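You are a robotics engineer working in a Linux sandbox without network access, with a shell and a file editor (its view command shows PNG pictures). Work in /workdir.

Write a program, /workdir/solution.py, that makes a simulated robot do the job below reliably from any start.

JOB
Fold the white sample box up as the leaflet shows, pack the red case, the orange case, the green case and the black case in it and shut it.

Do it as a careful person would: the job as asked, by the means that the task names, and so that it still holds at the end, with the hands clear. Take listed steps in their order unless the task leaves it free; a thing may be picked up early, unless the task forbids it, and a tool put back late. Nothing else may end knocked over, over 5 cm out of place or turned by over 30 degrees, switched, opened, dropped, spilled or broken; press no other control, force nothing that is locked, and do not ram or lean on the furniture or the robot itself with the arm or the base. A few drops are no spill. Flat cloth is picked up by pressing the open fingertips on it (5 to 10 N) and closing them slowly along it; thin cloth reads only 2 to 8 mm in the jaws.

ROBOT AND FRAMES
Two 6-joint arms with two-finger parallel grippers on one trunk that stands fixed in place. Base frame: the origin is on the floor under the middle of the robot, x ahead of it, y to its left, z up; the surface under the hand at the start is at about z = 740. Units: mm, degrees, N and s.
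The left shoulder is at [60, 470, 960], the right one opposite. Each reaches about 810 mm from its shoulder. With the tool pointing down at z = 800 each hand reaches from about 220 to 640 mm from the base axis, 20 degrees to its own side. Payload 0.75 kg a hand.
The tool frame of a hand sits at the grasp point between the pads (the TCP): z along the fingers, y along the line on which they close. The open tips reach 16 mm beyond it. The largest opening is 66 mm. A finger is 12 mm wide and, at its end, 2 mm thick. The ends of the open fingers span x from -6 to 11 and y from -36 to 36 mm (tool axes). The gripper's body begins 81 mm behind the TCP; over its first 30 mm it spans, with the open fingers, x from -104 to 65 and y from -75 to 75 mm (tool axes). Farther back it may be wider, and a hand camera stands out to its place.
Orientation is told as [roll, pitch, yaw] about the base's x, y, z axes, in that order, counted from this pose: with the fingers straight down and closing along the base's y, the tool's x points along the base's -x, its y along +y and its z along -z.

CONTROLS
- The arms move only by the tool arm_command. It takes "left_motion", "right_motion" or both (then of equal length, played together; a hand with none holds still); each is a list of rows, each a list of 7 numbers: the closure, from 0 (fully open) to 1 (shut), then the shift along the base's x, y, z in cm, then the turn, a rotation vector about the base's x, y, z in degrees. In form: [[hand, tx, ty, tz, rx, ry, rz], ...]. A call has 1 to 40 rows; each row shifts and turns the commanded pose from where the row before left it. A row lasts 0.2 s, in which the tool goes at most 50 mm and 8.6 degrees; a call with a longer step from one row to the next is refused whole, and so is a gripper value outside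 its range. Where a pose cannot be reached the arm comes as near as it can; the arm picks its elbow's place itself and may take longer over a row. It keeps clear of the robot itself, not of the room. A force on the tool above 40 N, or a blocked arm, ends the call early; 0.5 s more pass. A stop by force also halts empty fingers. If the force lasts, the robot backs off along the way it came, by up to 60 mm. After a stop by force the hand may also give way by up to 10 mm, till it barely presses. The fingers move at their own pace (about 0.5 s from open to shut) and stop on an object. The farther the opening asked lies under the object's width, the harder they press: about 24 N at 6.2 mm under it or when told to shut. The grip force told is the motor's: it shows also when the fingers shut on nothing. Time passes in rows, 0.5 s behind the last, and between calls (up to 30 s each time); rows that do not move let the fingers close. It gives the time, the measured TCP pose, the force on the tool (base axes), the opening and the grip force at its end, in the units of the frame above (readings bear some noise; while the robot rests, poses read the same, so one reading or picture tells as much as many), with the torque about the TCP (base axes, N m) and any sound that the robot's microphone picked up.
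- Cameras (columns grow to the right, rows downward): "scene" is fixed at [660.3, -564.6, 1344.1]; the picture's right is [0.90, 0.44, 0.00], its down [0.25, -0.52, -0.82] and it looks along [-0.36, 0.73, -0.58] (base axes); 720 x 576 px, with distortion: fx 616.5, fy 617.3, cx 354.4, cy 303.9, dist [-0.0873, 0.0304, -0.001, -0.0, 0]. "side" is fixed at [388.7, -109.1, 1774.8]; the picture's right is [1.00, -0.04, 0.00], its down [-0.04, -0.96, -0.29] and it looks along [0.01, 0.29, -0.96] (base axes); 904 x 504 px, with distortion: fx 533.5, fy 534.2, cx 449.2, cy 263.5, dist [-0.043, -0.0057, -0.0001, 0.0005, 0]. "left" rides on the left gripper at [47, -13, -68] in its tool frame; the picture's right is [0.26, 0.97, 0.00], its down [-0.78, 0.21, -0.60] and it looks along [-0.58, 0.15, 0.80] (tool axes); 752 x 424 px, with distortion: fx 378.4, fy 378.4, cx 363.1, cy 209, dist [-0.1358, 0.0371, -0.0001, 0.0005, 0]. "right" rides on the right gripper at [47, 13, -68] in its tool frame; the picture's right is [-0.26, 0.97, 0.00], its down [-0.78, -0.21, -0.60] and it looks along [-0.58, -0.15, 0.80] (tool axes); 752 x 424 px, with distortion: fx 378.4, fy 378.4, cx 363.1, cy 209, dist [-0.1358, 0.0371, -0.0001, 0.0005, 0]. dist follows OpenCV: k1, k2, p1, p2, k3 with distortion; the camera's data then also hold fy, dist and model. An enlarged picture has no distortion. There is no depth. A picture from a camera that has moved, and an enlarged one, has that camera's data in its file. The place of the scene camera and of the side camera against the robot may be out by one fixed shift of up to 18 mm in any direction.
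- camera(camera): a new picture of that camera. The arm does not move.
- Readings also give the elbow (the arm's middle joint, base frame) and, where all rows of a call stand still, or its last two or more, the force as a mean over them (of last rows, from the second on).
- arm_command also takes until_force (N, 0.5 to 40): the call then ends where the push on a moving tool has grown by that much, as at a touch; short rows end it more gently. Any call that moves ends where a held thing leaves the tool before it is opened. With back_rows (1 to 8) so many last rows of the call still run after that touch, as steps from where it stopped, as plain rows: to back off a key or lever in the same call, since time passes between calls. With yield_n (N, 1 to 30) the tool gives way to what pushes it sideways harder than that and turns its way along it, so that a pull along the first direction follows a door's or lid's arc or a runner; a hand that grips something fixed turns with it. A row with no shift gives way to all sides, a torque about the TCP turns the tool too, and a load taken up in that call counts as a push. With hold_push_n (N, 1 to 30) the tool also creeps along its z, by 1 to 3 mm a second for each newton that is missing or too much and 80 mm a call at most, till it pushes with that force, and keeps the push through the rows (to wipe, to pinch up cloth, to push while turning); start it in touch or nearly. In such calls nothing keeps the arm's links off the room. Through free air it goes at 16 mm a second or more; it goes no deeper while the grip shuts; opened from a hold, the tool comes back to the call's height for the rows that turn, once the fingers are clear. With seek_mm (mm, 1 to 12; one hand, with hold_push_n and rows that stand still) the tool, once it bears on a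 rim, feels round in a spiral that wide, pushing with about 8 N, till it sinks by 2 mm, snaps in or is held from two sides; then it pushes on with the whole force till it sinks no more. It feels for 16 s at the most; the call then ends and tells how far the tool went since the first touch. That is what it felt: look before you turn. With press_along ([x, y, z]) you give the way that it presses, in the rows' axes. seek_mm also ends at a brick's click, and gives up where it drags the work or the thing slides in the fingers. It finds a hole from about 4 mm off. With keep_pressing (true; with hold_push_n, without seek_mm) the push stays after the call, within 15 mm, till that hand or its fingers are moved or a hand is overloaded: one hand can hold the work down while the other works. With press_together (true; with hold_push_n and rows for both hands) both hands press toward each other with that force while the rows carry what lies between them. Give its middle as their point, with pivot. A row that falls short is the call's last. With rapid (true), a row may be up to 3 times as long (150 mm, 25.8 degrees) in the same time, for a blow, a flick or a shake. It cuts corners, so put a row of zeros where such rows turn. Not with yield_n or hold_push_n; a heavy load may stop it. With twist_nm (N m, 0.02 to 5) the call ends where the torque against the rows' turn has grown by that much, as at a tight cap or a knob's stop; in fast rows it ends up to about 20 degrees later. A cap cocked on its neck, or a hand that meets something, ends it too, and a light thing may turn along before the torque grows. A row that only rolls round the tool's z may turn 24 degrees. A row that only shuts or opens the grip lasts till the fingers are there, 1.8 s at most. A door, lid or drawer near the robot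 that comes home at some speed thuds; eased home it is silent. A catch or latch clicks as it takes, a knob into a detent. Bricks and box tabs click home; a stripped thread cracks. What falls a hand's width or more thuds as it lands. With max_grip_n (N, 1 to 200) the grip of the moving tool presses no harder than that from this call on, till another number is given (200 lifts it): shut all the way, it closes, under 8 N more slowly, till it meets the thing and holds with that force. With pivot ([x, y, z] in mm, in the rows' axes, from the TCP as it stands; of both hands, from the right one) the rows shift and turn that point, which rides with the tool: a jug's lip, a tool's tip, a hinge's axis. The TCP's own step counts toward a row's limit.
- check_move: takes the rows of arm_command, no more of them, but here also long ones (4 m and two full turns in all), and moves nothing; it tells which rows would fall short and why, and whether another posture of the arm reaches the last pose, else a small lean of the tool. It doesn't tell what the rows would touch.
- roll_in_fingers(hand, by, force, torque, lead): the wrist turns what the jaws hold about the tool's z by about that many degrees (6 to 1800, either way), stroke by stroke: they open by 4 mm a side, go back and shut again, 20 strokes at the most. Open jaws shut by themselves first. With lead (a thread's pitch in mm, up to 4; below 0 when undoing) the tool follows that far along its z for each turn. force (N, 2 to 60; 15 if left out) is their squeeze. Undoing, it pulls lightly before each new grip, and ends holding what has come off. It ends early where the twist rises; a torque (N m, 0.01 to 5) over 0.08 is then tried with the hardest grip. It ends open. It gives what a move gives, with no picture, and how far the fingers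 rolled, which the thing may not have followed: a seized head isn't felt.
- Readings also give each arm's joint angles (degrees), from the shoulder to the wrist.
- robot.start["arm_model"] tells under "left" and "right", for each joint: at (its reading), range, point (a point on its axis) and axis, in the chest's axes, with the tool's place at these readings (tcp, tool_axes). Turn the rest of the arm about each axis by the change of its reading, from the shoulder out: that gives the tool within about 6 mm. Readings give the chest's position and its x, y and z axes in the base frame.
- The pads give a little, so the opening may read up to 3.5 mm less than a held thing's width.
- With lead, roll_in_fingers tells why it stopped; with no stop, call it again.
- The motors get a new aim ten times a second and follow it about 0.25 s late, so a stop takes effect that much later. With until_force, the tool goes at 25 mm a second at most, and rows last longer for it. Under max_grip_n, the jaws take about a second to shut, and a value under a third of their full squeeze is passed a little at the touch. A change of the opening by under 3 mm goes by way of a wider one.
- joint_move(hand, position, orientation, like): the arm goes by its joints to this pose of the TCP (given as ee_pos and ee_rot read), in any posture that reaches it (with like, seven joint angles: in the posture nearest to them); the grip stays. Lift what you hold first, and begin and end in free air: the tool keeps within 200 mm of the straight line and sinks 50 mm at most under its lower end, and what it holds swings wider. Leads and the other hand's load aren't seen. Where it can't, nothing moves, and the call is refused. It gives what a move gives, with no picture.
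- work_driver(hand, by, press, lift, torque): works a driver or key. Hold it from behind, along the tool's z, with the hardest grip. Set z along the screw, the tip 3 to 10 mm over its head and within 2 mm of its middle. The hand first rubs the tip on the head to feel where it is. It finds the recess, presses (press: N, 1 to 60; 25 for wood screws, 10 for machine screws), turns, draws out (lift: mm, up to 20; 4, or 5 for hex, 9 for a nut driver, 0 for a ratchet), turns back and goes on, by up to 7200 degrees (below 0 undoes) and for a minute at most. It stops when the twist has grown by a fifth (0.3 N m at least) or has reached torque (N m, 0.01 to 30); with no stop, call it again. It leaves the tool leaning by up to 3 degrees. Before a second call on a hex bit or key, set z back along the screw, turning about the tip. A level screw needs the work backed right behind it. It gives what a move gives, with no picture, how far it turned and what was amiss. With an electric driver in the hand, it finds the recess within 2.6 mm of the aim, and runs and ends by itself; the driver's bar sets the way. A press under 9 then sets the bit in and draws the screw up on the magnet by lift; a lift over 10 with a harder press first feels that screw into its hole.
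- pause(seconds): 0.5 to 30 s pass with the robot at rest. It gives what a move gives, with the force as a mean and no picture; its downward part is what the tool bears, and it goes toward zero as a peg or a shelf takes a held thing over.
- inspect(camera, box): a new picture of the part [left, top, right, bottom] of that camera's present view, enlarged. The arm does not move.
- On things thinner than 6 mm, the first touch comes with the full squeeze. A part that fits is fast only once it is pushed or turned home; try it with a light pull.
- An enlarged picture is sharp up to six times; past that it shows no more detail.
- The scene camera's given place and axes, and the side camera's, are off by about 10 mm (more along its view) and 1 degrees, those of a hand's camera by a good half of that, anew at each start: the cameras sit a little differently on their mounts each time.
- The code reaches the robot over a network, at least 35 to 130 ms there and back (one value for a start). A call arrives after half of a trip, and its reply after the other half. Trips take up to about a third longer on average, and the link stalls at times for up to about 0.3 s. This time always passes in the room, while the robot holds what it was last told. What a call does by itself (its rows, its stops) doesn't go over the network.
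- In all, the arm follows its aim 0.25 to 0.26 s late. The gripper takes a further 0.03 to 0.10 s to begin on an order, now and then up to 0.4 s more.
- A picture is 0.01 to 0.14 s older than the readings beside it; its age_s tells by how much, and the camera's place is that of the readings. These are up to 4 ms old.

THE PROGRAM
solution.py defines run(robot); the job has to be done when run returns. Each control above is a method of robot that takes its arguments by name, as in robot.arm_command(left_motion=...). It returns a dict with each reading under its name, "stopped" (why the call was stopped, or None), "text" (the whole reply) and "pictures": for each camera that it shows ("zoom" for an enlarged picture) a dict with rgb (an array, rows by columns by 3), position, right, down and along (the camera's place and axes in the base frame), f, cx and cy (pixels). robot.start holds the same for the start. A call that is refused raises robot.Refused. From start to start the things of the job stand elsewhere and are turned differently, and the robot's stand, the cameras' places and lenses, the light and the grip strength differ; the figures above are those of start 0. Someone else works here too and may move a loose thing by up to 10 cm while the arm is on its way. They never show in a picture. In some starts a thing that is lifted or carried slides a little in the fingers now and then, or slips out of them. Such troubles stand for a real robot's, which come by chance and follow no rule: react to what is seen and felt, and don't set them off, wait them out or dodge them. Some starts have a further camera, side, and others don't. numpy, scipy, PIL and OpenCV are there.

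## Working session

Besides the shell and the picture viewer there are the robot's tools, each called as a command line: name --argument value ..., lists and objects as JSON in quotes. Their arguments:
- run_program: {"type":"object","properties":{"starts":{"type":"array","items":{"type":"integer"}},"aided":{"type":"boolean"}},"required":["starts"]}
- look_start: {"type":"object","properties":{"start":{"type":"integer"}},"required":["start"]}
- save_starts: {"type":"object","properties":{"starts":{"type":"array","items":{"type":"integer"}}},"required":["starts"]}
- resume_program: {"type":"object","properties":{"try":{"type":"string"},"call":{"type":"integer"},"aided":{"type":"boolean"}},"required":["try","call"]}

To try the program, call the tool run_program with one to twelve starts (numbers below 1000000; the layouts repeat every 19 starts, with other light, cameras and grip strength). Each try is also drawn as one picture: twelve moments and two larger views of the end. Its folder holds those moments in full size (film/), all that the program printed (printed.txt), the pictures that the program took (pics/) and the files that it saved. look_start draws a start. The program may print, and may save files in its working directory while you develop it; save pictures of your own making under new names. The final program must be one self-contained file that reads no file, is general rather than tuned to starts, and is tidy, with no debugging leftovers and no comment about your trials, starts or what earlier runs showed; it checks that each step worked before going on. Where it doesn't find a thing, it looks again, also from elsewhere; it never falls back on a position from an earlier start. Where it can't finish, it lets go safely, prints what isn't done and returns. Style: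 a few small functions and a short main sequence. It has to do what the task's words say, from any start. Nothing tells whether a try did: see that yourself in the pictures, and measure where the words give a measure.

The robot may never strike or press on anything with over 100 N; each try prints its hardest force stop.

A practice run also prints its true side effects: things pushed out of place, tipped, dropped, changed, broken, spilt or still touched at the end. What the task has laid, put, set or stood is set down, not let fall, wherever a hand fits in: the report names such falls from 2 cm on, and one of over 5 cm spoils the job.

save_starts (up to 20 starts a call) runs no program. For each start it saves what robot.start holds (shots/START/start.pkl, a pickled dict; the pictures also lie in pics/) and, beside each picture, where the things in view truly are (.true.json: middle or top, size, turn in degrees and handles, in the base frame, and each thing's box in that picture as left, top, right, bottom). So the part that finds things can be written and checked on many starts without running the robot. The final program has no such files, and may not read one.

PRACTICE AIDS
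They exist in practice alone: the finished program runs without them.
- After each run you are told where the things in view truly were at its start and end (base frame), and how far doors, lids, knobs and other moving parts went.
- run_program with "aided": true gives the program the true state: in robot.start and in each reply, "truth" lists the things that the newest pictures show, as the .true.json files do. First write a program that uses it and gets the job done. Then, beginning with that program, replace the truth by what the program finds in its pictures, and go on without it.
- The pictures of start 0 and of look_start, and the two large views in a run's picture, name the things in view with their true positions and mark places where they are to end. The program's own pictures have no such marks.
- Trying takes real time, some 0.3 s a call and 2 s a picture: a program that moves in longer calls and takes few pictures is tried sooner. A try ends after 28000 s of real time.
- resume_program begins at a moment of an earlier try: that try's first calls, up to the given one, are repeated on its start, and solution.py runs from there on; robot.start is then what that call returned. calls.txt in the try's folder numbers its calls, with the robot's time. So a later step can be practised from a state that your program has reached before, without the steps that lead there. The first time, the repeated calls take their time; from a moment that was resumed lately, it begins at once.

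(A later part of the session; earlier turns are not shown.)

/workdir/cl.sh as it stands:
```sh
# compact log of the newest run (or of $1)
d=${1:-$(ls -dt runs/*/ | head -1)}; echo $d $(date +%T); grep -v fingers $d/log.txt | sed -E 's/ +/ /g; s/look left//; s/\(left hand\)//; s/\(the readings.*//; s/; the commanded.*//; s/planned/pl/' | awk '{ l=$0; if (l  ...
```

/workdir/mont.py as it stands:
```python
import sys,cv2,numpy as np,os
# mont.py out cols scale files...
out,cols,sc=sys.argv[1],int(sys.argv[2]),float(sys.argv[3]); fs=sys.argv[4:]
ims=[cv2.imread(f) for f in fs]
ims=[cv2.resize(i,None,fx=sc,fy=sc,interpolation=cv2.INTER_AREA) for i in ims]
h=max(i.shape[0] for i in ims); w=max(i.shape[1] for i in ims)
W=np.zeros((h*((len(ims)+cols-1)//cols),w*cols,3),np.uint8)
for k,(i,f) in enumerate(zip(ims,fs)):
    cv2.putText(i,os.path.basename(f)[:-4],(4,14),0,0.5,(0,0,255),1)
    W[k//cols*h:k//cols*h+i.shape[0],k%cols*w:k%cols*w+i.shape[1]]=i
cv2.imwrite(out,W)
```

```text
start 138: the program ran to its end; ended at 1209 s after 677 calls; force stops 1, the hardest at 40 N; side effects: none; picture: runs/077_start138/film.png
truly, at the start (base frame, mm): white sample box middle [326.0, 283.0, 741.0], turned 58.0 degrees; case middle [464.0, 71.0, 748.0], turned -120.0 degrees; white sample box inside top [324.0, 284.0, 743.0], turned 58.0 degrees; case middle [562.0, 18.0, 748.0], turned 98.0 degrees; case middle [601.0, -194.0, 748.0], turned -54.0 degrees; case middle [363.0, 31.0, 748.0], turned -172.0 degrees; white sample box right front ear middle [462.0, 326.0, 741.0], turned to -0.0 degrees (shut 90.0, open 0.0); box leaflet middle [547.0, 484.0, 873.0], turned -37.0 degrees; white sample box right side middle [383.0, 375.0, 741.0], turned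 to 0.0 degrees (shut 90.0, open 0.0); white sample box front wall middle [403.0, 235.0, 741.0], turned to -0.0 degrees (shut 90.0, open 0.0); white sample box wall top middle [424.0, 222.0, 741.0], turned to -0.0 degrees (shut 90.0, open 0.0); white sample box inner wall middle [445.0, 209.0, 741.0], turned to 0.0 degrees (shut 90.0, open 0.0); white sample box right back ear middle [306.0, 422.0, 741.0], turned to 0.0 degrees (shut 90.0, open 0.0); white sample box back wall middle [249.0, 331.0, 741.0], turned to -0.0 degrees (shut 90.0, open 0.0); white sample box left front ear middle [348.0, 142.0, 741.0], turned to -0.0 degrees (shut 90.0, open 0.0); white sample box left side middle [269.0, 191.0, 741.0], turned to 0.0 degrees (shut 90.0, open 0.0)
truly, at the end (base frame, mm): white sample box middle [433.0, 52.0, 741.0], turned 3.0 degrees; white sample box inside top [433.0, 53.0, 743.0], turned 3.0 degrees; box leaflet middle [558.0, 491.0, 873.0], turned -40.0 degrees; white sample box left back ear middle [367.0, 114.0, 763.0], turned to 89.3 degrees (shut 90.0, open 0.0); white sample box back wall middle [429.0, 122.0, 763.0], turned to 87.3 degrees (shut 90.0, open 0.0); white sample box left lid wing middle [351.0, 53.0, 765.0], turned to 89.6 degrees (shut 90.0, open 0.0); white sample box lid middle [432.0, 59.0, 781.0], turned to 95.7 degrees (shut 90.0, open 0.0); white sample box left side middle [346.0, 47.0, 763.0], turned to 89.7 degrees (shut 90.0, open 0.0); white sample box right lid wing middle [514.0, 61.0, 765.0], turned to 92.3 degrees (shut 90.0, open 0.0)
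truly, parts that move: white sample box right front ear turns from 90 (shut) to 0 (open) degrees: -0 at the start, -17.6 to 144.3 on the way, 89.5 at the end; white sample box right side turns from 90 (shut) to 0 (open) degrees: 0 at the start, 0 to 143.3 on the way, 89.7 at the end; white sample box front wall turns from 90 (shut) to 0 (open) degrees: -0 at the start, -0.2 to 90 on the way, 89.3 at the end; white sample box wall top turns from 90 (shut) to 0 (open) degrees: -0 at the start, -0 to 92.9 on the way, 90.1 at the end; white sample box inner wall turns from 90 (shut) to 0 (open) degrees: 0 at the start, -1 to 107.8 on the way, 88.9 at the end; white sample box right back ear turns from 90 (shut) to 0 (open) degrees: 0 at the start, -17.8 to 148.8 on the way, 89.3 at the end; white sample box back wall turns from 90 (shut) to 0 (open) degrees: -0 at the start, -0.2 to 90.6 on the way, 87.3 at the end; white sample box left front ear turns from 90 (shut) to 0 (open) degrees: -0 at the start, -25.1 to 147.2 on the way, 89.5 at the end
The box is folded, packed and shut.

start 144: the program ran to its end; ended at 1146 s after 621 calls; force stops 2, the hardest at 40 N; side effects: none; picture: runs/077_start144/film.png
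truly, at the start (base frame, mm): white sample box middle [317.0, 136.0, 741.0], turned 26.0 degrees; case middle [564.0, -50.0, 748.0], turned 21.0 degrees; white sample box inside top [317.0, 137.0, 743.0], turned 26.0 degrees; case middle [557.0, -186.0, 748.0], turned 93.0 degrees; case middle [450.0, -39.0, 748.0], turned -154.0 degrees; case middle [503.0, -129.0, 748.0], turned 141.0 degrees; white sample box inner wall middle [379.0, 10.0, 741.0], turned to 0.0 degrees (shut 90.0, open 0.0); white sample box left front ear middle [261.0, 5.0, 741.0], turned to -0.0 degrees (shut 90.0, open 0.0); white sample box wall top middle [368.0, 32.0, 741.0], turned to -0.0 degrees (shut 90.0, open 0.0); white sample box front wall middle [357.0, 54.0, 741.0], turned to -0.0 degrees (shut 90.0, open 0.0); white sample box left side middle [220.0, 88.0, 741.0], turned to 0.0 degrees (shut 90.0, open 0.0); white sample box right front ear middle [455.0, 100.0, 741.0], turned to -0.0 degrees (shut 90.0, open 0.0); white sample box back wall middle [278.0, 217.0, 741.0], turned to -0.0 degrees (shut 90.0, open 0.0); white sample box left back ear middle [181.0, 169.0, 741.0], turned to 0.0 degrees (shut 90.0, open 0.0); white sample box right side middle [415.0, 183.0, 741.0], turned to 0.0 degrees (shut 90.0, open 0.0); white sample box right back ear middle [375.0, 264.0, 741.0], turned to 0.0 degrees (shut 90.0, open 0.0)
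truly, at the end (base frame, mm): white sample box middle [433.0, 56.0, 741.0], turned 5.0 degrees; white sample box inside top [433.0, 58.0, 743.0], turned 5.0 degrees; box leaflet middle [642.0, 401.0, 873.0], turned -56.0 degrees; white sample box back wall middle [427.0, 126.0, 763.0], turned to 87.3 degrees (shut 90.0, open 0.0); white sample box right back ear middle [489.0, 127.0, 763.0], turned to 89.3 degrees (shut 90.0, open 0.0); white sample box lid middle [432.0, 64.0, 781.0], turned to 95.7 degrees (shut 90.0, open 0.0); white sample box left lid wing middle [350.0, 55.0, 765.0], turned to 89.4 degrees (shut 90.0, open 0.0); white sample box left side middle [346.0, 50.0, 763.0], turned to 89.7 degrees (shut 90.0, open 0.0); white sample box right lid wing middle [513.0, 68.0, 765.0], turned to 94.4 degrees (shut 90.0, open 0.0)
truly, parts that move: white sample box inner wall turns from 90 (shut) to 0 (open) degrees: 0 at the start, -4.6 to 104.9 on the way, 86.9 at the end; white sample box left front ear turns from 90 (shut) to 0 (open) degrees: -0 at the start, -17.3 to 146 on the way, 89.5 at the end; white sample box wall top turns from 90 (shut) to 0 (open) degrees: -0 at the start, -0 to 96.4 on the way, 92.1 at the end; white sample box front wall turns from 90 (shut) to 0 (open) degrees: -0 at the start, -0.1 to 90.6 on the way, 89.3 at the end; white sample box left side turns from 90 (shut) to 0 (open) degrees: 0 at the start, 0 to 142.2 on the way, 89.7 at the end; white sample box right front ear turns from 90 (shut) to 0 (open) degrees: -0 at the start, -27.9 to 144.3 on the way, 89.5 at the end; white sample box back wall turns from 90 (shut) to 0 (open) degrees: -0 at the start, -0.5 to 90.6 on the way, 87.3 at the end; white sample box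 left back ear turns from 90 (shut) to 0 (open) degrees: 0 at the start, -17.3 to 150 on the way, 89.3 at the end
The box is folded, packed and shut.

start 147: the program ran to its end; ended at 1318 s after 723 calls; force stops 2, the hardest at 40 N; side effects: none; picture: runs/077_start147/film.png
truly, at the start (base frame, mm): white sample box middle [424.0, 57.0, 741.0], turned -22.0 degrees; case middle [312.0, -294.0, 748.0], turned 151.0 degrees; white sample box inside top [425.0, 59.0, 743.0], turned -22.0 degrees; case middle [517.0, -259.0, 748.0], turned -178.0 degrees; case middle [389.0, -299.0, 748.0], turned -1.0 degrees; case middle [302.0, -213.0, 748.0], turned 146.0 degrees; white sample box front wall middle [390.0, -27.0, 741.0], turned to -0.0 degrees (shut 90.0, open 0.0); white sample box left front ear middle [289.0, 12.0, 741.0], turned to -0.0 degrees (shut 90.0, open 0.0); white sample box wall top middle [380.0, -50.0, 741.0], turned to -0.0 degrees (shut 90.0, open 0.0); white sample box inner wall middle [371.0, -72.0, 741.0], turned to 0.0 degrees (shut 90.0, open 0.0); white sample box left side middle [324.0, 98.0, 741.0], turned to 0.0 degrees (shut 90.0, open 0.0); white sample box right front ear middle [489.0, -70.0, 741.0], turned to -0.0 degrees (shut 90.0, open 0.0); white sample box back wall middle [459.0, 141.0, 741.0], turned to -0.0 degrees (shut 90.0, open 0.0); white sample box left back ear middle [359.0, 181.0, 741.0], turned to 0.0 degrees (shut 90.0, open 0.0); white sample box right side middle [524.0, 16.0, 741.0], turned to 0.0 degrees (shut 90.0, open 0.0); white sample box right back ear middle [558.0, 100.0, 741.0], turned to 0.0 degrees (shut 90.0, open 0.0)
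truly, at the end (base frame, mm): white sample box middle [439.0, 57.0, 741.0], turned 4.0 degrees; white sample box inside top [439.0, 59.0, 743.0], turned 4.0 degrees; white sample box back wall middle [434.0, 127.0, 763.0], turned to 87.3 degrees (shut 90.0, open 0.0); white sample box right back ear middle [497.0, 127.0, 763.0], turned to 89.3 degrees (shut 90.0, open 0.0); white sample box left lid wing middle [357.0, 57.0, 765.0], turned to 90.2 degrees (shut 90.0, open 0.0); white sample box lid middle [439.0, 64.0, 781.0], turned to 95.7 degrees (shut 90.0, open 0.0); white sample box left side middle [353.0, 52.0, 763.0], turned to 89.7 degrees (shut 90.0, open 0.0)
truly, parts that move: white sample box front wall turns from 90 (shut) to 0 (open) degrees: -0 at the start, -0.2 to 90.4 on the way, 89.3 at the end; white sample box left front ear turns from 90 (shut) to 0 (open) degrees: -0 at the start, -15.2 to 148.4 on the way, 89.5 at the end; white sample box wall top turns from 90 (shut) to 0 (open) degrees: -0 at the start, -0.1 to 97 on the way, 90 at the end; white sample box inner wall turns from 90 (shut) to 0 (open) degrees: 0 at the start, -4.7 to 108.1 on the way, 89.1 at the end; white sample box left side turns from 90 (shut) to 0 (open) degrees: 0 at the start, 0 to 142.3 on the way, 89.7 at the end; white sample box right front ear turns from 90 (shut) to 0 (open) degrees: -0 at the start, -38.4 to 145.1 on the way, 89.5 at the end; white sample box back wall turns from 90 (shut) to 0 (open) degrees: -0 at the start, -0.4 to 90.6 on the way, 87.3 at the end; white sample box left back ear turns from 90 (shut) to 0 (open) degrees: 0 at the start, -15.2 to 148 on the way, 89.3 at the end
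The box is folded, packed and shut.

start 149: the program ran to its end; ended at 1244 s after 666 calls; force stops 6, the hardest at 42 N; side effects: none; picture: runs/077_start149/film.png
truly, at the start (base frame, mm): white sample box middle [431.0, 242.0, 741.0], turned 79.0 degrees; case middle [614.0, 90.0, 748.0], turned 28.0 degrees; white sample box inside top [429.0, 242.0, 743.0], turned 79.0 degrees; case middle [506.0, -109.0, 748.0], turned -69.0 degrees; case middle [591.0, -34.0, 748.0], turned 31.0 degrees; case middle [370.0, 59.0, 748.0], turned 150.0 degrees; white sample box right back ear middle [364.0, 366.0, 741.0], turned to 0.0 degrees (shut 90.0, open 0.0); white sample box left side middle [409.0, 136.0, 741.0], turned to 0.0 degrees (shut 90.0, open 0.0); white sample box right side middle [452.0, 348.0, 741.0], turned to 0.0 degrees (shut 90.0, open 0.0); white sample box back wall middle [342.0, 260.0, 741.0], turned to -0.0 degrees (shut 90.0, open 0.0); white sample box left back ear middle [321.0, 154.0, 741.0], turned to 0.0 degrees (shut 90.0, open 0.0); white sample box right lid wing middle [275.0, 374.0, 741.0], turned to 0.0 degrees (shut 90.0, open 0.0); white sample box left front ear middle [500.0, 118.0, 741.0], turned to -0.0 degrees (shut 90.0, open 0.0); white sample box lid middle [258.0, 277.0, 741.0], turned to -0.0 degrees (shut 90.0, open 0.0); white sample box right front ear middle [543.0, 329.0, 741.0], turned to -0.0 degrees (shut 90.0, open 0.0); box leaflet middle [530.0, 561.0, 873.0], turned -50.0 degrees
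truly, at the end (base frame, mm): white sample box middle [436.0, 57.0, 741.0], turned 2.0 degrees; white sample box inside top [435.0, 58.0, 743.0], turned 2.0 degrees; box leaflet middle [530.0, 561.0, 873.0], turned -50.0 degrees; white sample box left back ear middle [371.0, 120.0, 763.0], turned to 89.3 degrees (shut 90.0, open 0.0); white sample box back wall middle [433.0, 127.0, 763.0], turned to 87.2 degrees (shut 90.0, open 0.0); white sample box right back ear middle [495.0, 125.0, 763.0], turned to 89.3 degrees (shut 90.0, open 0.0); white sample box left lid wing middle [353.0, 59.0, 765.0], turned to 87.5 degrees (shut 90.0, open 0.0); white sample box lid middle [435.0, 64.0, 782.0], turned to 95.4 degrees (shut 90.0, open 0.0); white sample box left side middle [349.0, 54.0, 763.0], turned to 89.7 degrees (shut 90.0, open 0.0)
truly, parts that move: white sample box right back ear turns from 90 (shut) to 0 (open) degrees: 0 at the start, -11.3 to 150.6 on the way, 89.3 at the end; white sample box left side turns from 90 (shut) to 0 (open) degrees: 0 at the start, 0 to 140.3 on the way, 89.7 at the end; white sample box right side turns from 90 (shut) to 0 (open) degrees: 0 at the start, 0 to 139.4 on the way, 89.7 at the end; white sample box back wall turns from 90 (shut) to 0 (open) degrees: -0 at the start, -0.6 to 90.6 on the way, 87.2 at the end; white sample box left back ear turns from 90 (shut) to 0 (open) degrees: 0 at the start, -10.8 to 151.3 on the way, 89.3 at the end; white sample box right lid wing turns from 90 (shut) to 0 (open) degrees: 0 at the start, 0 to 156.4 on the way, 87.6 at the end; white sample box left front ear turns from 90 (shut) to 0 (open) degrees: -0 at the start, -10.8 to 145.5 on the way, 89.5 at the end; white sample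 box lid turns from 90 (shut) to 0 (open) degrees: -0 at the start, -0.9 to 95.4 on the way, 95.4 at the end
The box is folded, packed and shut.

start 150: the program ran to its end; ended at 1377 s after 763 calls; force stops 3, the hardest at 40 N; side effects: pellet case red was dropped, not set down; case was let fall 6 cm into its place; picture: runs/077_start150/film.png
truly, at the start (base frame, mm): white sample box middle [448.0, 89.0, 741.0], turned 171.0 degrees; case middle [587.0, -205.0, 748.0], turned 12.0 degrees; white sample box inside top [448.0, 87.0, 743.0], turned 171.0 degrees; case middle [447.0, -242.0, 748.0], turned -74.0 degrees; case middle [331.0, -237.0, 748.0], turned 124.0 degrees; case middle [534.0, -321.0, 748.0], turned 36.0 degrees; white sample box right side middle [342.0, 106.0, 741.0], turned to 0.0 degrees (shut 90.0, open 0.0); white sample box right back ear middle [328.0, 17.0, 741.0], turned to 0.0 degrees (shut 90.0, open 0.0); white sample box right front ear middle [356.0, 198.0, 741.0], turned to -0.0 degrees (shut 90.0, open 0.0); white sample box back wall middle [434.0, -1.0, 741.0], turned to -0.0 degrees (shut 90.0, open 0.0); white sample box front wall middle [463.0, 178.0, 741.0], turned to -0.0 degrees (shut 90.0, open 0.0); white sample box right lid wing middle [323.0, -72.0, 741.0], turned to 0.0 degrees (shut 90.0, open 0.0); white sample box wall top middle [467.0, 203.0, 741.0], turned to -0.0 degrees (shut 90.0, open 0.0); white sample box lid middle [420.0, -85.0, 741.0], turned to 0.0 degrees (shut 90.0, open 0.0); white sample box inner wall middle [471.0, 227.0, 741.0], turned to 0.0 degrees (shut 90.0, open 0.0); white sample box left side middle [555.0, 72.0, 741.0], turned to 0.0 degrees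 (shut 90.0, open 0.0)
truly, at the end (base frame, mm): white sample box middle [424.0, 62.0, 741.0], turned 7.0 degrees; white sample box inside top [423.0, 64.0, 743.0], turned 7.0 degrees; white sample box left back ear middle [354.0, 120.0, 763.0], turned to 89.3 degrees (shut 90.0, open 0.0); white sample box back wall middle [415.0, 132.0, 763.0], turned to 87.3 degrees (shut 90.0, open 0.0); white sample box lid middle [423.0, 69.0, 781.0], turned to 95.7 degrees (shut 90.0, open 0.0); white sample box left lid wing middle [341.0, 57.0, 765.0], turned to 89.3 degrees (shut 90.0, open 0.0); white sample box left side middle [338.0, 51.0, 763.0], turned to 89.7 degrees (shut 90.0, open 0.0); white sample box right lid wing middle [503.0, 78.0, 765.0], turned to 94.3 degrees (shut 90.0, open 0.0); white sample box right side middle [510.0, 73.0, 763.0], turned to 89.7 degrees (shut 90.0, open 0.0)
truly, parts that move: white sample box right side turns from 90 (shut) to 0 (open) degrees: 0 at the start, 0 to 136.3 on the way, 89.7 at the end; white sample box right back ear turns from 90 (shut) to 0 (open) degrees: 0 at the start, -4 to 152.4 on the way, 89.3 at the end; white sample box right front ear turns from 90 (shut) to 0 (open) degrees: -0 at the start, -4 to 146 on the way, 89.5 at the end; white sample box back wall turns from 90 (shut) to 0 (open) degrees: -0 at the start, -0.7 to 90.6 on the way, 87.3 at the end; white sample box front wall turns from 90 (shut) to 0 (open) degrees: -0 at the start, -0.1 to 90.6 on the way, 89.3 at the end; white sample box right lid wing turns from 90 (shut) to 0 (open) degrees: 0 at the start, 0 to 159.5 on the way, 94.3 at the end; white sample box wall top turns from 90 (shut) to 0 (open) degrees: -0 at the start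, -0 to 97.7 on the way, 83.9 at the end; white sample box lid turns from 90 (shut) to 0 (open) degrees: 0 at the start, -1.3 to 95.7 on the way, 95.7 at the end
The box is folded, packed and shut.

start 151: the program ran to its end; ended at 1166 s after 602 calls; force stops 0; side effects: none; picture: runs/077_start151/film.png
truly, at the start (base frame, mm): white sample box middle [404.0, 214.0, 741.0], turned 31.0 degrees; case middle [617.0, 96.0, 748.0], turned -80.0 degrees; white sample box inside top [403.0, 216.0, 743.0], turned 31.0 degrees; case middle [542.0, -77.0, 748.0], turned 33.0 degrees; case middle [657.0, -128.0, 748.0], turned 2.0 degrees; case middle [413.0, -58.0, 748.0], turned -4.0 degrees; white sample box right side middle [496.0, 271.0, 741.0], turned to 0.0 degrees (shut 90.0, open 0.0); white sample box right back ear middle [449.0, 347.0, 741.0], turned to 0.0 degrees (shut 90.0, open 0.0); white sample box back wall middle [356.0, 292.0, 741.0], turned to -0.0 degrees (shut 90.0, open 0.0); box leaflet middle [628.0, 419.0, 873.0], turned -51.0 degrees; white sample box left front ear middle [360.0, 79.0, 741.0], turned to -0.0 degrees (shut 90.0, open 0.0); white sample box right lid wing middle [394.0, 418.0, 741.0], turned to 0.0 degrees (shut 90.0, open 0.0); white sample box right front ear middle [544.0, 191.0, 741.0], turned to -0.0 degrees (shut 90.0, open 0.0); white sample box lid middle [312.0, 365.0, 741.0], turned to -0.0 degrees (shut 90.0, open 0.0); white sample box front wall middle [451.0, 137.0, 741.0], turned to -0.0 degrees (shut 90.0, open 0.0); white sample box wall top middle [464.0, 116.0, 741.0], turned to -0.0 degrees (shut 90.0, open 0.0)
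truly, at the end (base frame, mm): white sample box middle [436.0, 59.0, 741.0], turned 6.0 degrees; white sample box inside top [435.0, 61.0, 743.0], turned 6.0 degrees; box leaflet middle [628.0, 419.0, 873.0], turned -51.0 degrees; white sample box left back ear middle [367.0, 118.0, 763.0], turned to 89.3 degrees (shut 90.0, open 0.0); white sample box back wall middle [428.0, 129.0, 763.0], turned to 87.2 degrees (shut 90.0, open 0.0); white sample box right back ear middle [490.0, 132.0, 763.0], turned to 89.4 degrees (shut 90.0, open 0.0); white sample box lid middle [435.0, 66.0, 782.0], turned to 95.4 degrees (shut 90.0, open 0.0); white sample box left lid wing middle [353.0, 56.0, 765.0], turned to 87.5 degrees (shut 90.0, open 0.0); white sample box left side middle [349.0, 50.0, 763.0], turned to 89.7 degrees (shut 90.0, open 0.0); white sample box right lid wing middle [516.0, 73.0, 765.0], turned to 90.6 degrees (shut 90.0, open 0.0)
truly, parts that move: white sample box right side turns from 90 (shut) to 0 (open) degrees: 0 at the start, 0 to 150.4 on the way, 90 at the end; white sample box right back ear turns from 90 (shut) to 0 (open) degrees: 0 at the start, -44.6 to 152.9 on the way, 89.4 at the end; white sample box back wall turns from 90 (shut) to 0 (open) degrees: -0 at the start, -0.2 to 90.6 on the way, 87.2 at the end; white sample box left front ear turns from 90 (shut) to 0 (open) degrees: -0 at the start, -45.1 to 148.5 on the way, 89.5 at the end; white sample box right lid wing turns from 90 (shut) to 0 (open) degrees: 0 at the start, 0 to 159.5 on the way, 90.6 at the end; white sample box right front ear turns from 90 (shut) to 0 (open) degrees: -0 at the start, -44.5 to 144.5 on the way, 89.5 at the end; white sample box lid turns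 from 90 (shut) to 0 (open) degrees: -0 at the start, -0.5 to 95.4 on the way, 95.4 at the end; white sample box front wall turns from 90 (shut) to 0 (open) degrees: -0 at the start, -0.2 to 89.7 on the way, 89.3 at the end
The box is folded, packed and shut.
```

```bash
cd /workdir; tail -42 runs/077_start129/log.txt | sed 's/  */ /g; s/(the readings.*//; s/np.float64//g' | cut -c1-200
```

```text
[105 223s] look scene 0.38 E(355 204 y145) | T(351 209 742 y145 t0) s+=77 s-=86 fe+=60 fe-=-13 be-=-13
[106 223s] look side 0.15 E(359 204 y145) fe+~40 | T(351 209 742 y145 t0) s+=77 s-=86 fe+=60 fe-=-13 be-=-13
[108 229s] look left 0.55 E(354 205 y145) | T(351 209 742 y145 t0) s+=77 s-=86 fe+=60 fe-=-13
[108 229s] ear front ear+ (55, 149)
[114 251s] stopforce [-5.3, 4.2, -0.4] [-0.2, 0.9, 1.3] [37.8, 28.3, 0.0, 113.9, -14.7, 46.7, 49.8] 42.4 0.3
[114 251s] !! stopped in row 19 (left hand): the force on the tool passed its limit at 40 N 
[114 251s] FAIL the left arm was stopped in row 19 (left hand): the force on the tool passed its limit at 40 N 
[117 253s] look scene 0.78 E(353 203 y145) | T(349 208 741 y145 t0) s+=74 s-=86 fe+=84 fe-=-13 be-=-13
[118 253s] look left 0.54 E(353 203 y145) | T(349 208 741 y145 t0) s+=74 s-=86 fe+=84 fe-=-13 be-=-13
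[119 258s] adrift left [ 1.3 -0.6 1.8 -0.8 -0.3 -0.3]
[120 259s] reset [ 1.4 -1.6 1.1 -0.5 -0.6 0.4]
[121 259s] look left 0.58 E(353 203 y145) | T(349 208 741 y145 t0) s+=74 s-=86 fe+=84 fe-=-13
[121 259s] ear back ear+ ((-3.187792531676921), 126)
[125 274s] !! stopped in row 31 (left hand): the held thing left the tool; the commanded pose is now the measured one
[126 275s] stopforce [2.0, 0.2, -3.5] [-0.6, 0.3, -0.4] [49.2, 21.7, 0.0, 125.5, 4.5, 30.7, 44.4] 15.7 0.3
[126 275s] !! stopped in row 1 (left hand): the force on the tool passed its limit at 40 N 
[126 275s] FAIL the left arm was stopped in row 1 (left hand): the force on the tool passed its limit at 40 N 
[129 278s] look scene 0.06 E(324 225 y131) be+~103 | T(288 325 742 y-144 t0) s+=84 s-=85 fe+=83 be+=9 be-=-13
[130 278s] look side 0.03 E(330 180 y165) be+~-44 s+~66 | T(288 325 742 y-144 t0) s+=84 s-=85 fe+=83 be+=9 be-=-13
[131 285s] adrift left [ 1.8 2. -6.8 0.6 -0.3 0.5]
[132 286s] reset [-0.1 0.4 -5.5 0.4 0.3 0.8]
[133 286s] look left 0.15 E(346 191 y126) s+~91 be+~102 | T(288 325 742 y-144 t0) s+=83 s-=85 fe+=83 be+=9 be-=-13
[134 286s] look scene 0.11 E(464 334 y154) s+~68 be+~67 | T(288 325 742 y-144 t0) s+=83 s-=85 fe+=83 be+=9 be-=-13
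[135 286s] look side 0.03 E(364 220 y145) s+~66 be+~104 | T(288 325 742 y-144 t0) s+=83 s-=85 fe+=83 be+=9
[137 298s] look left 0.09 E(342 177 y119) s+~62 be+~-64 | T(288 325 742 y-144 t0) s+=83 s-=85 fe+=83 be+=9
[138 298s] look scene 0.11 E(465 334 y154) s+~76 be+~66 | T(288 325 742 y-144 t0) s+=83 s-=85 fe+=83 be+=9
[139 298s] look side 0.06 E(254 281 y121) s+~98 be+~96 | T(288 325 742 y-144 t0) s+=83 s-=85 fe+=83 be+=9
[141 309s] look left 0.11 E(473 329 y151) s+~100 be+~100 | T(288 325 742 y-144 t0) s+=83 s-=85 fe+=83 fe-=-13 be+=9 be-=-13
[142 309s] look scene 0.11 E(465 334 y154) s+~76 be+~66 | T(288 325 742 y-144 t0) s+=83 s-=85 fe+=83 fe-=-13 be+=9 be-=-13
[143 309s] look side 0.02 E(358 203 y143) s+~98 be+~104 | T(288 325 742 y-144 t0) s+=83 s-=85 fe+=83 fe-=-13 be+=9 be-=-13
[143 309s] STEP FAILED the box was lost from sight
[150 327s] look left 0.16 E(344 171 y125) be+~-0 s+~76 | T(288 325 742 y-144 t0) s+=83 s-=85 fe+=83 be+=9 be-=-13
[151 327s] look scene 0.13 E(246 333 y120) be+~-0 s+~75 | T(288 325 742 y-144 t0) s+=83 s-=85 fe+=83 be+=9 be-=-13
[152 327s] look side 0.09 E(457 334 y156) be+~-0 s+~76 | T(288 325 742 y-144 t0) s+=83 s-=85 fe+=83 be+=9 be-=-13
[154 330s] look left 0.06 E(228 315 y150) be+~-0 s+~76 | T(288 325 742 y-144 t0) s+=83 s-=85 fe+=83 be+=9 be-=-13
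[155 330s] look scene 0.13 E(246 333 y121) be+~-0 s+~75 | T(288 325 742 y-144 t0) s+=83 s-=85 fe+=83 be+=9 be-=-13
[156 330s] look side 0.06 E(253 278 y124) be+~-0 s+~76 | T(288 325 742 y-144 t0) s+=83 s-=85 fe+=83 be+=9 be-=-13
[158 334s] look left 0.04 E(254 278 y138) be+~-0 s+~76 | T(288 325 742 y-144 t0) s+=82 s-=85 fe+=83 fe-=-13 be+=9 be-=-13
[159 334s] look scene 0.11 E(246 330 y123) be+~-0 s+~75 | T(288 325 742 y-144 t0) s+=82 s-=85 fe+=83 fe-=-13 be+=9 be-=-13
[160 334s] look side 0.00 E(353 203 y145) be+~-0 s+~76 | T(288 325 742 y-144 t0) s+=82 s-=85 fe+=83 fe-=-13 be+=9 be-=-13
[160 334s] STEP FAILED the box was lost from sight
[165 342s] END
```

```bash
cd /workdir; for s in 133 150; do echo == $s; awk '/LOCKED/{c=1} c' runs/077_start$s/log.txt | grep -E "carry|close look|grip|put|sought|FAIL|  at|!!" | sed 's/  */ /g; s/array//g; s/(the readings.*//' | cut -c1-200 | head -32; done; grep -h stopforce runs/077*/log.txt | sed 's/  */ /g' | cut -c1-150
```

```text
== 133
[305 630s] carry red left [425.7 -52.3] tilt 15 [344.6 200.6]
[308 637s] close look red [4.9 1.2 0. 0. 0. 0. ]
[315 644s] at [-0.3 -1.4 0.6 -0.1 0.2 0.2]
[317 646s] grip 44.7 32.6
[324 655s] put 44.7 32.8 [2. 0.1 3.8]
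[330 659s] sought red {'green': ([-119., -338.]), 'black': ([-127., -104.]), 'red': ([-33., 36.]), 'orange': ([ 122., -217.])}
[330 659s] carry orange left [615.8 75.9] tilt 30 [470. 80.]
[332 662s] close look orange [ 3.8 -0.2 0. 0. 0. 0. ]
[334 665s] at [-0. 0.1 -0.2 0. 0.1 -0.1]
[336 667s] grip 36.6 0.1
[346 675s] sought orange {'red': ([-33., 39.]), 'orange': ([ 182., -257.]), 'green': ([-115., -340.]), 'black': ([-122., -105.])}
[352 681s] sought orange {'red': ([-33., 39.]), 'orange': ([ 182., -257.]), 'green': ([-116., -340.]), 'black': ([-122., -105.])}
[352 681s] STEP FAILED no hand can take the orange case
[364 690s] sought orange {'red': ([-33., 39.]), 'orange': ([ 182., -257.]), 'green': ([-116., -340.]), 'black': ([-122., -105.])}
[364 690s] STEP FAILED no hand can take the orange case
== 150
[388 778s] carry red right [ 589.2 -197. ] tilt 5 [ 330. -100.]
[391 785s] close look red [ -2. -12.3 0. 0. 0. -1.2]
[395 789s] at [-0.6 -0.2 -1.1 0.2 0.3 0.1]
[397 790s] grip 36.9 0.0
[406 802s] sought red {'orange': ([-158., -246.]), 'green': ([-235., -160.]), 'red': ([-109., -322.]), 'black': ([-162., -370.])}
[406 802s] carry red right [ 538.7 -251.1] tilt 0 [ 330. -100.]
[408 807s] close look red [ 0.7 -0.4 0. 0. 0. -1.2]
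[411 810s] at [-0.9 0.5 -1.9 0.1 0.1 -0.3]
[413 812s] grip 45.2 17.2
[419 820s] put 45.2 17.4 [ 0.5 -1.4 -0.1]
[421 823s] carry red left [ 330. -100.] tilt 20 [330.4 51.8]
[424 830s] close look red [-1.3 -5.4 0. 0. 0. 1.2]
[426 833s] at [ 1.3 0.5 -1. 0.1 0.2 0.1]
[428 835s] grip 48.2 20.9
[430 840s] !! stopped in row 12 (left hand): the held thing left the tool; the commanded pose is now the measured one
[438 847s] sought red {'orange': ([-158., -246.]), 'green': ([-235., -160.]), 'black': ([-162., -370.]), 'red': ([-54., -2.])}
[438 847s] carry orange right [ 450.6 -234.1] tilt 0 [ 330. -100.]
[442 854s] close look orange [ 1. -10.1 0. 0. 0. -1.4]
[444 857s] at [ 0.3 -1.7 -0.1 0. 0.3 -0.1]
[446 859s] grip 45.1 16.9
[450 867s] put 45.1 17.4 [-0.6 0.8 -1.1]
[452 870s] carry orange left [ 330. -100.] tilt 15 [377.3 101.2]
[455 876s] close look orange [-1.5 -1. 0. 0. 0. 1.2]
[458 880s] at [-0.3 -0.1 -1.3 -0.1 -0.2 0.1]
[460 882s] grip 48.0 20.4
[467 890s] put 47.6 21.4 [-0.3 0.4 -1.6]
[473 896s] sought orange {'green': ([-235., -160.]), 'black': ([-162., -370.]), 'red': ([-55., -0.]), 'orange': ([33., 40.])}
[473 896s] carry green right [ 334.8 -229.8] tilt 0 [ 330. -100.]
[476 902s] close look green [ 0.8 -9.3 0. 0. 0. 0. ]
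[479 905s] at [-0.8 0.4 -0.1 -0.2 -0. 0.4]
[481 907s] grip 45.2 16.8
[486 915s] put 45.2 17.0 [ 0.6 0.6 -0.5]
[134 302s] stopforce [-3.1, 3.9, 0.7] [0.0, 0.1, -0.5] [36.9, 31.0, 0.0, 108.6, -14.3, 49.4, 43.4] 42.9 0.3
[160 371s] stopforce [-8.4, 6.6, 1.5] [0.8, -0.4, -0.1] [41.7, 28.8, 0.0, 112.2, 5.1, 50.0, -71.1] 51.1 0.0
[114 251s] stopforce [-5.3, 4.2, -0.4] [-0.2, 0.9, 1.3] [37.8, 28.3, 0.0, 113.9, -14.7, 46.7, 49.8] 42.4 0.3
[126 275s] stopforce [2.0, 0.2, -3.5] [-0.6, 0.3, -0.4] [49.2, 21.7, 0.0, 125.5, 4.5, 30.7, 44.4] 15.7 0.3
[150 328s] stopforce [-2.8, 3.9, 2.7] [0.3, 0.4, -0.7] [28.4, 25.5, 0.0, 119.4, -14.3, 44.2, 35.1] 50.7 0.0
[172 422s] stopforce [-10.1, 6.2, 2.5] [0.2, 0.7, -1.4] [35.3, 29.1, 0.0, 111.4, -3.4, 50.3, 67.1] 51.0 0.0
[152 351s] stopforce [-8.5, 7.7, 1.1] [0.1, -0.7, 0.5] [38.5, 29.7, 0.0, 110.9, -9.0, 50.6, 64.9] 50.6 0.1
[149 344s] stopforce [-5.9, 5.3, 1.5] [0.4, 0.0, 0.3] [39.3, 29.4, 0.0, 111.9, -9.3, 51.9, 66.9] 42.8 0.0
[169 394s] stopforce [-9.0, 6.1, 2.4] [0.1, 0.5, 1.1] [43.8, 30.9, 0.0, 108.4, 10.2, 51.1, -48.8] 50.1 0.0
[71 137s] stopforce [-0.4, 2.6, 3.3] [0.2, 0.2, -0.2] [49.3, 41.2, 0.0, 105.2, -50.9, 65.0, 56.1] 13.6 3.7
[22 49s] stopforce [1.7, 2.0, 1.9] [1.7, 0.6, 1.5] [45.4, 32.8, 0.0, 104.6, 0.0, 41.9, -7.9] 29.3 0.1
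[156 355s] stopforce [-5.8, 5.5, 0.7] [-0.2, 1.1, 0.3] [41.0, 30.8, 0.0, 109.0, 4.6, 52.5, -76.2] 37.6 0.1
[192 440s] stopforce [-6.0, 6.1, 0.3] [0.1, 0.5, -0.4] [37.6, 30.1, 0.0, 110.2, -12.6, 47.9, 52.6] 46.2 0.0
[213 492s] stopforce [-2.4, 1.7, 0.4] [0.2, -0.2, 0.1] [46.1, 31.0, 0.0, 108.8, 13.3, 44.9, -28.7] 42.1 0.1
[131 294s] stopforce [-6.7, 4.4, 1.9] [0.4, 0.8, -0.2] [33.5, 28.6, 0.0, 113.6, -6.1, 49.9, 73.7] 42.5 0.1
[154 353s] stopforce [1.3, -0.8, 5.2] [-0.1, 0.1, -0.5] [37.6, 29.7, 0.0, 111.0, 13.5, 45.1, -39.3] 49.8 0.1
[219 505s] stopforce [-3.8, -0.4, -2.2] [-10.1, -24.4, -2.7] [10.3, -15.1, 0.0, 124.6, -0.6, 69.2, 8.6] 65.9 0.1
[288 614s] stopforce [-1.4, 2.0, 2.5] [-1.8, -4.8, -1.6] [28.1, 30.2, 0.0, 120.6, 79.0, 21.4, -6.0] 8.9 0.1
[308 647s] stopforce [-1.2, 0.6, 1.2] [-8.3, -16.2, 0.5] [28.5, 31.0, 0.0, 118.8, 76.5, 21.9, -4.0] 9.5 0.1
[556 1071s] stopforce [5.7, -6.2, 2.6] [0.6, 0.4, -0.7] [41.8, 44.3, 0.0, 89.9, -24.8, 79.8, 61.1] 51.0 0.1
[34 49s] stopforce [4.5, -1.1, 2.2] [2.9, 0.2, 2.2] [48.5, 22.6, 0.0, 126.1, -5.8, 29.5, -41.0] 65.1 0.0
[53 76s] stopforce [2.4, -1.6, 0.4] [-2.3, -0.4, -0.7] [46.1, 23.9, 0.0, 123.2, -3.0, 32.6, -47.0] 61.9 0.0
[124 258s] stopforce [-6.7, 5.9, 0.3] [-0.3, 0.1, 1.0] [35.4, 28.5, 0.0, 113.1, -8.9, 48.4, 66.1] 49.5 0.1
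```

```bash
cd /workdir; sed -n 121,128p runs/077_start129/calls.txt; for f in runs/0[5-7]*/log.txt; do n=$(grep -c '\] *grip' $f); [ $n -gt 0 ] && echo -n "$(echo $f | cut -c6-18):$n " ; grep -A2 '\] *grip' $f | grep -A1 "left the tool" | sed 's/  */ /g; s/array//g'| cut -c1-170; done; ls runs/077_start129/film; python3 mont.py v/m.png 3 0.7 runs/077_start129/dbg/121_left.jpg runs/077_start129/film/08* runs/077_start129/film/09* runs/077_start129/film/11* runs/077_start129/dbg/129_scene.jpg runs/077_start129/dbg/135_side.jpg
```

```text
121 258.9 s camera
122 264.4 s arm_command
123 265.8 s arm_command
124 266.8 s arm_command
125 273.8 s arm_command
126 274.9 s arm_command
127 276.1 s arm_command
128 277.8 s arm_command
061_start10/l:2 061_start18/l:1 066_start40/l:7 066_start42/l:6 066_start44/l:9 066_start56/l:8 069_start42/l:9 070_start40/l:3 070_start42/l:10 070_start45/l:10 [464 879s] !! stopped in row 9 (right hand): the held thing left the tool; the commanded pose is now the measured one
[472 894s] look left 0.60 E(362 118 y47) fe-~78 fe+~79 | T(363 119 741 y48 t0) s+=89 s-=88 fe+=90 fe-=90 be+=70 be-=88 F=89 rim=80 in=99
070_start48/l:7 070_start49/l:8 070_start51/l:8 071_start59/l:1 071_start61/l:8 071_start64/l:7 071_start66/l:4 071_start67/l:2 071_start68/l:8 071_start69/l:8 071_start70/l:9 071_start72/l:8 071_start75/l:6 073_start76/l:6 073_start77/l:8 073_start79/l:1 073_start81/l:3 073_start84/l:3 073_start85/l:4 073_start92/l:7 073_start93/l:8 075_start101/:8 075_start110/:9 075_start76/l:6 075_start77/l:8 075_start92/l:8 075_start94/l:6 075_start97/l:7 075_start98/l:8 076_start118/:8 [426 778s] !! stopped in row 3 (left hand): the held thing left the tool; the commanded pose is now the measured one
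[427 780s] adrift left [ 3.8 0.7 20. -1.4 -0.9 -0.3]
076_start119/:11 076_start121/:6 076_start122/:7 076_start123/:8 076_start124/:7 076_start125/:7 076_start126/:6 076_start127/:8 076_start128/:8 076_start129/:2 076_start131/:8 077_start118/:8 077_start133/:2 077_start134/:9 077_start135/:7 077_start136/:7 077_start138/:11 077_start144/:7 077_start147/:8 077_start149/:8 [244 538s] !! stopped in row 2 (left hand): the held thing left the tool; the commanded pose is now the measured one
[245 542s] adrift left [ 0.8 -4. 12.7 -0.1 1.3 -0.2]
077_start150/:10 [430 840s] !! stopped in row 12 (left hand): the held thing left the tool; the commanded pose is now the measured one
[431 840s] adrift left [ 0.8 0.3 0.7 -0. 0.1 0.1]
077_start151/:6 00_0s.png
01_20s.png
02_34s.png
03_60s.png
04_80s.png
05_100s.png
06_132s.png
07_165s.png
08_198s.png
09_251s.png
10_298s.png
11_342s.png
```

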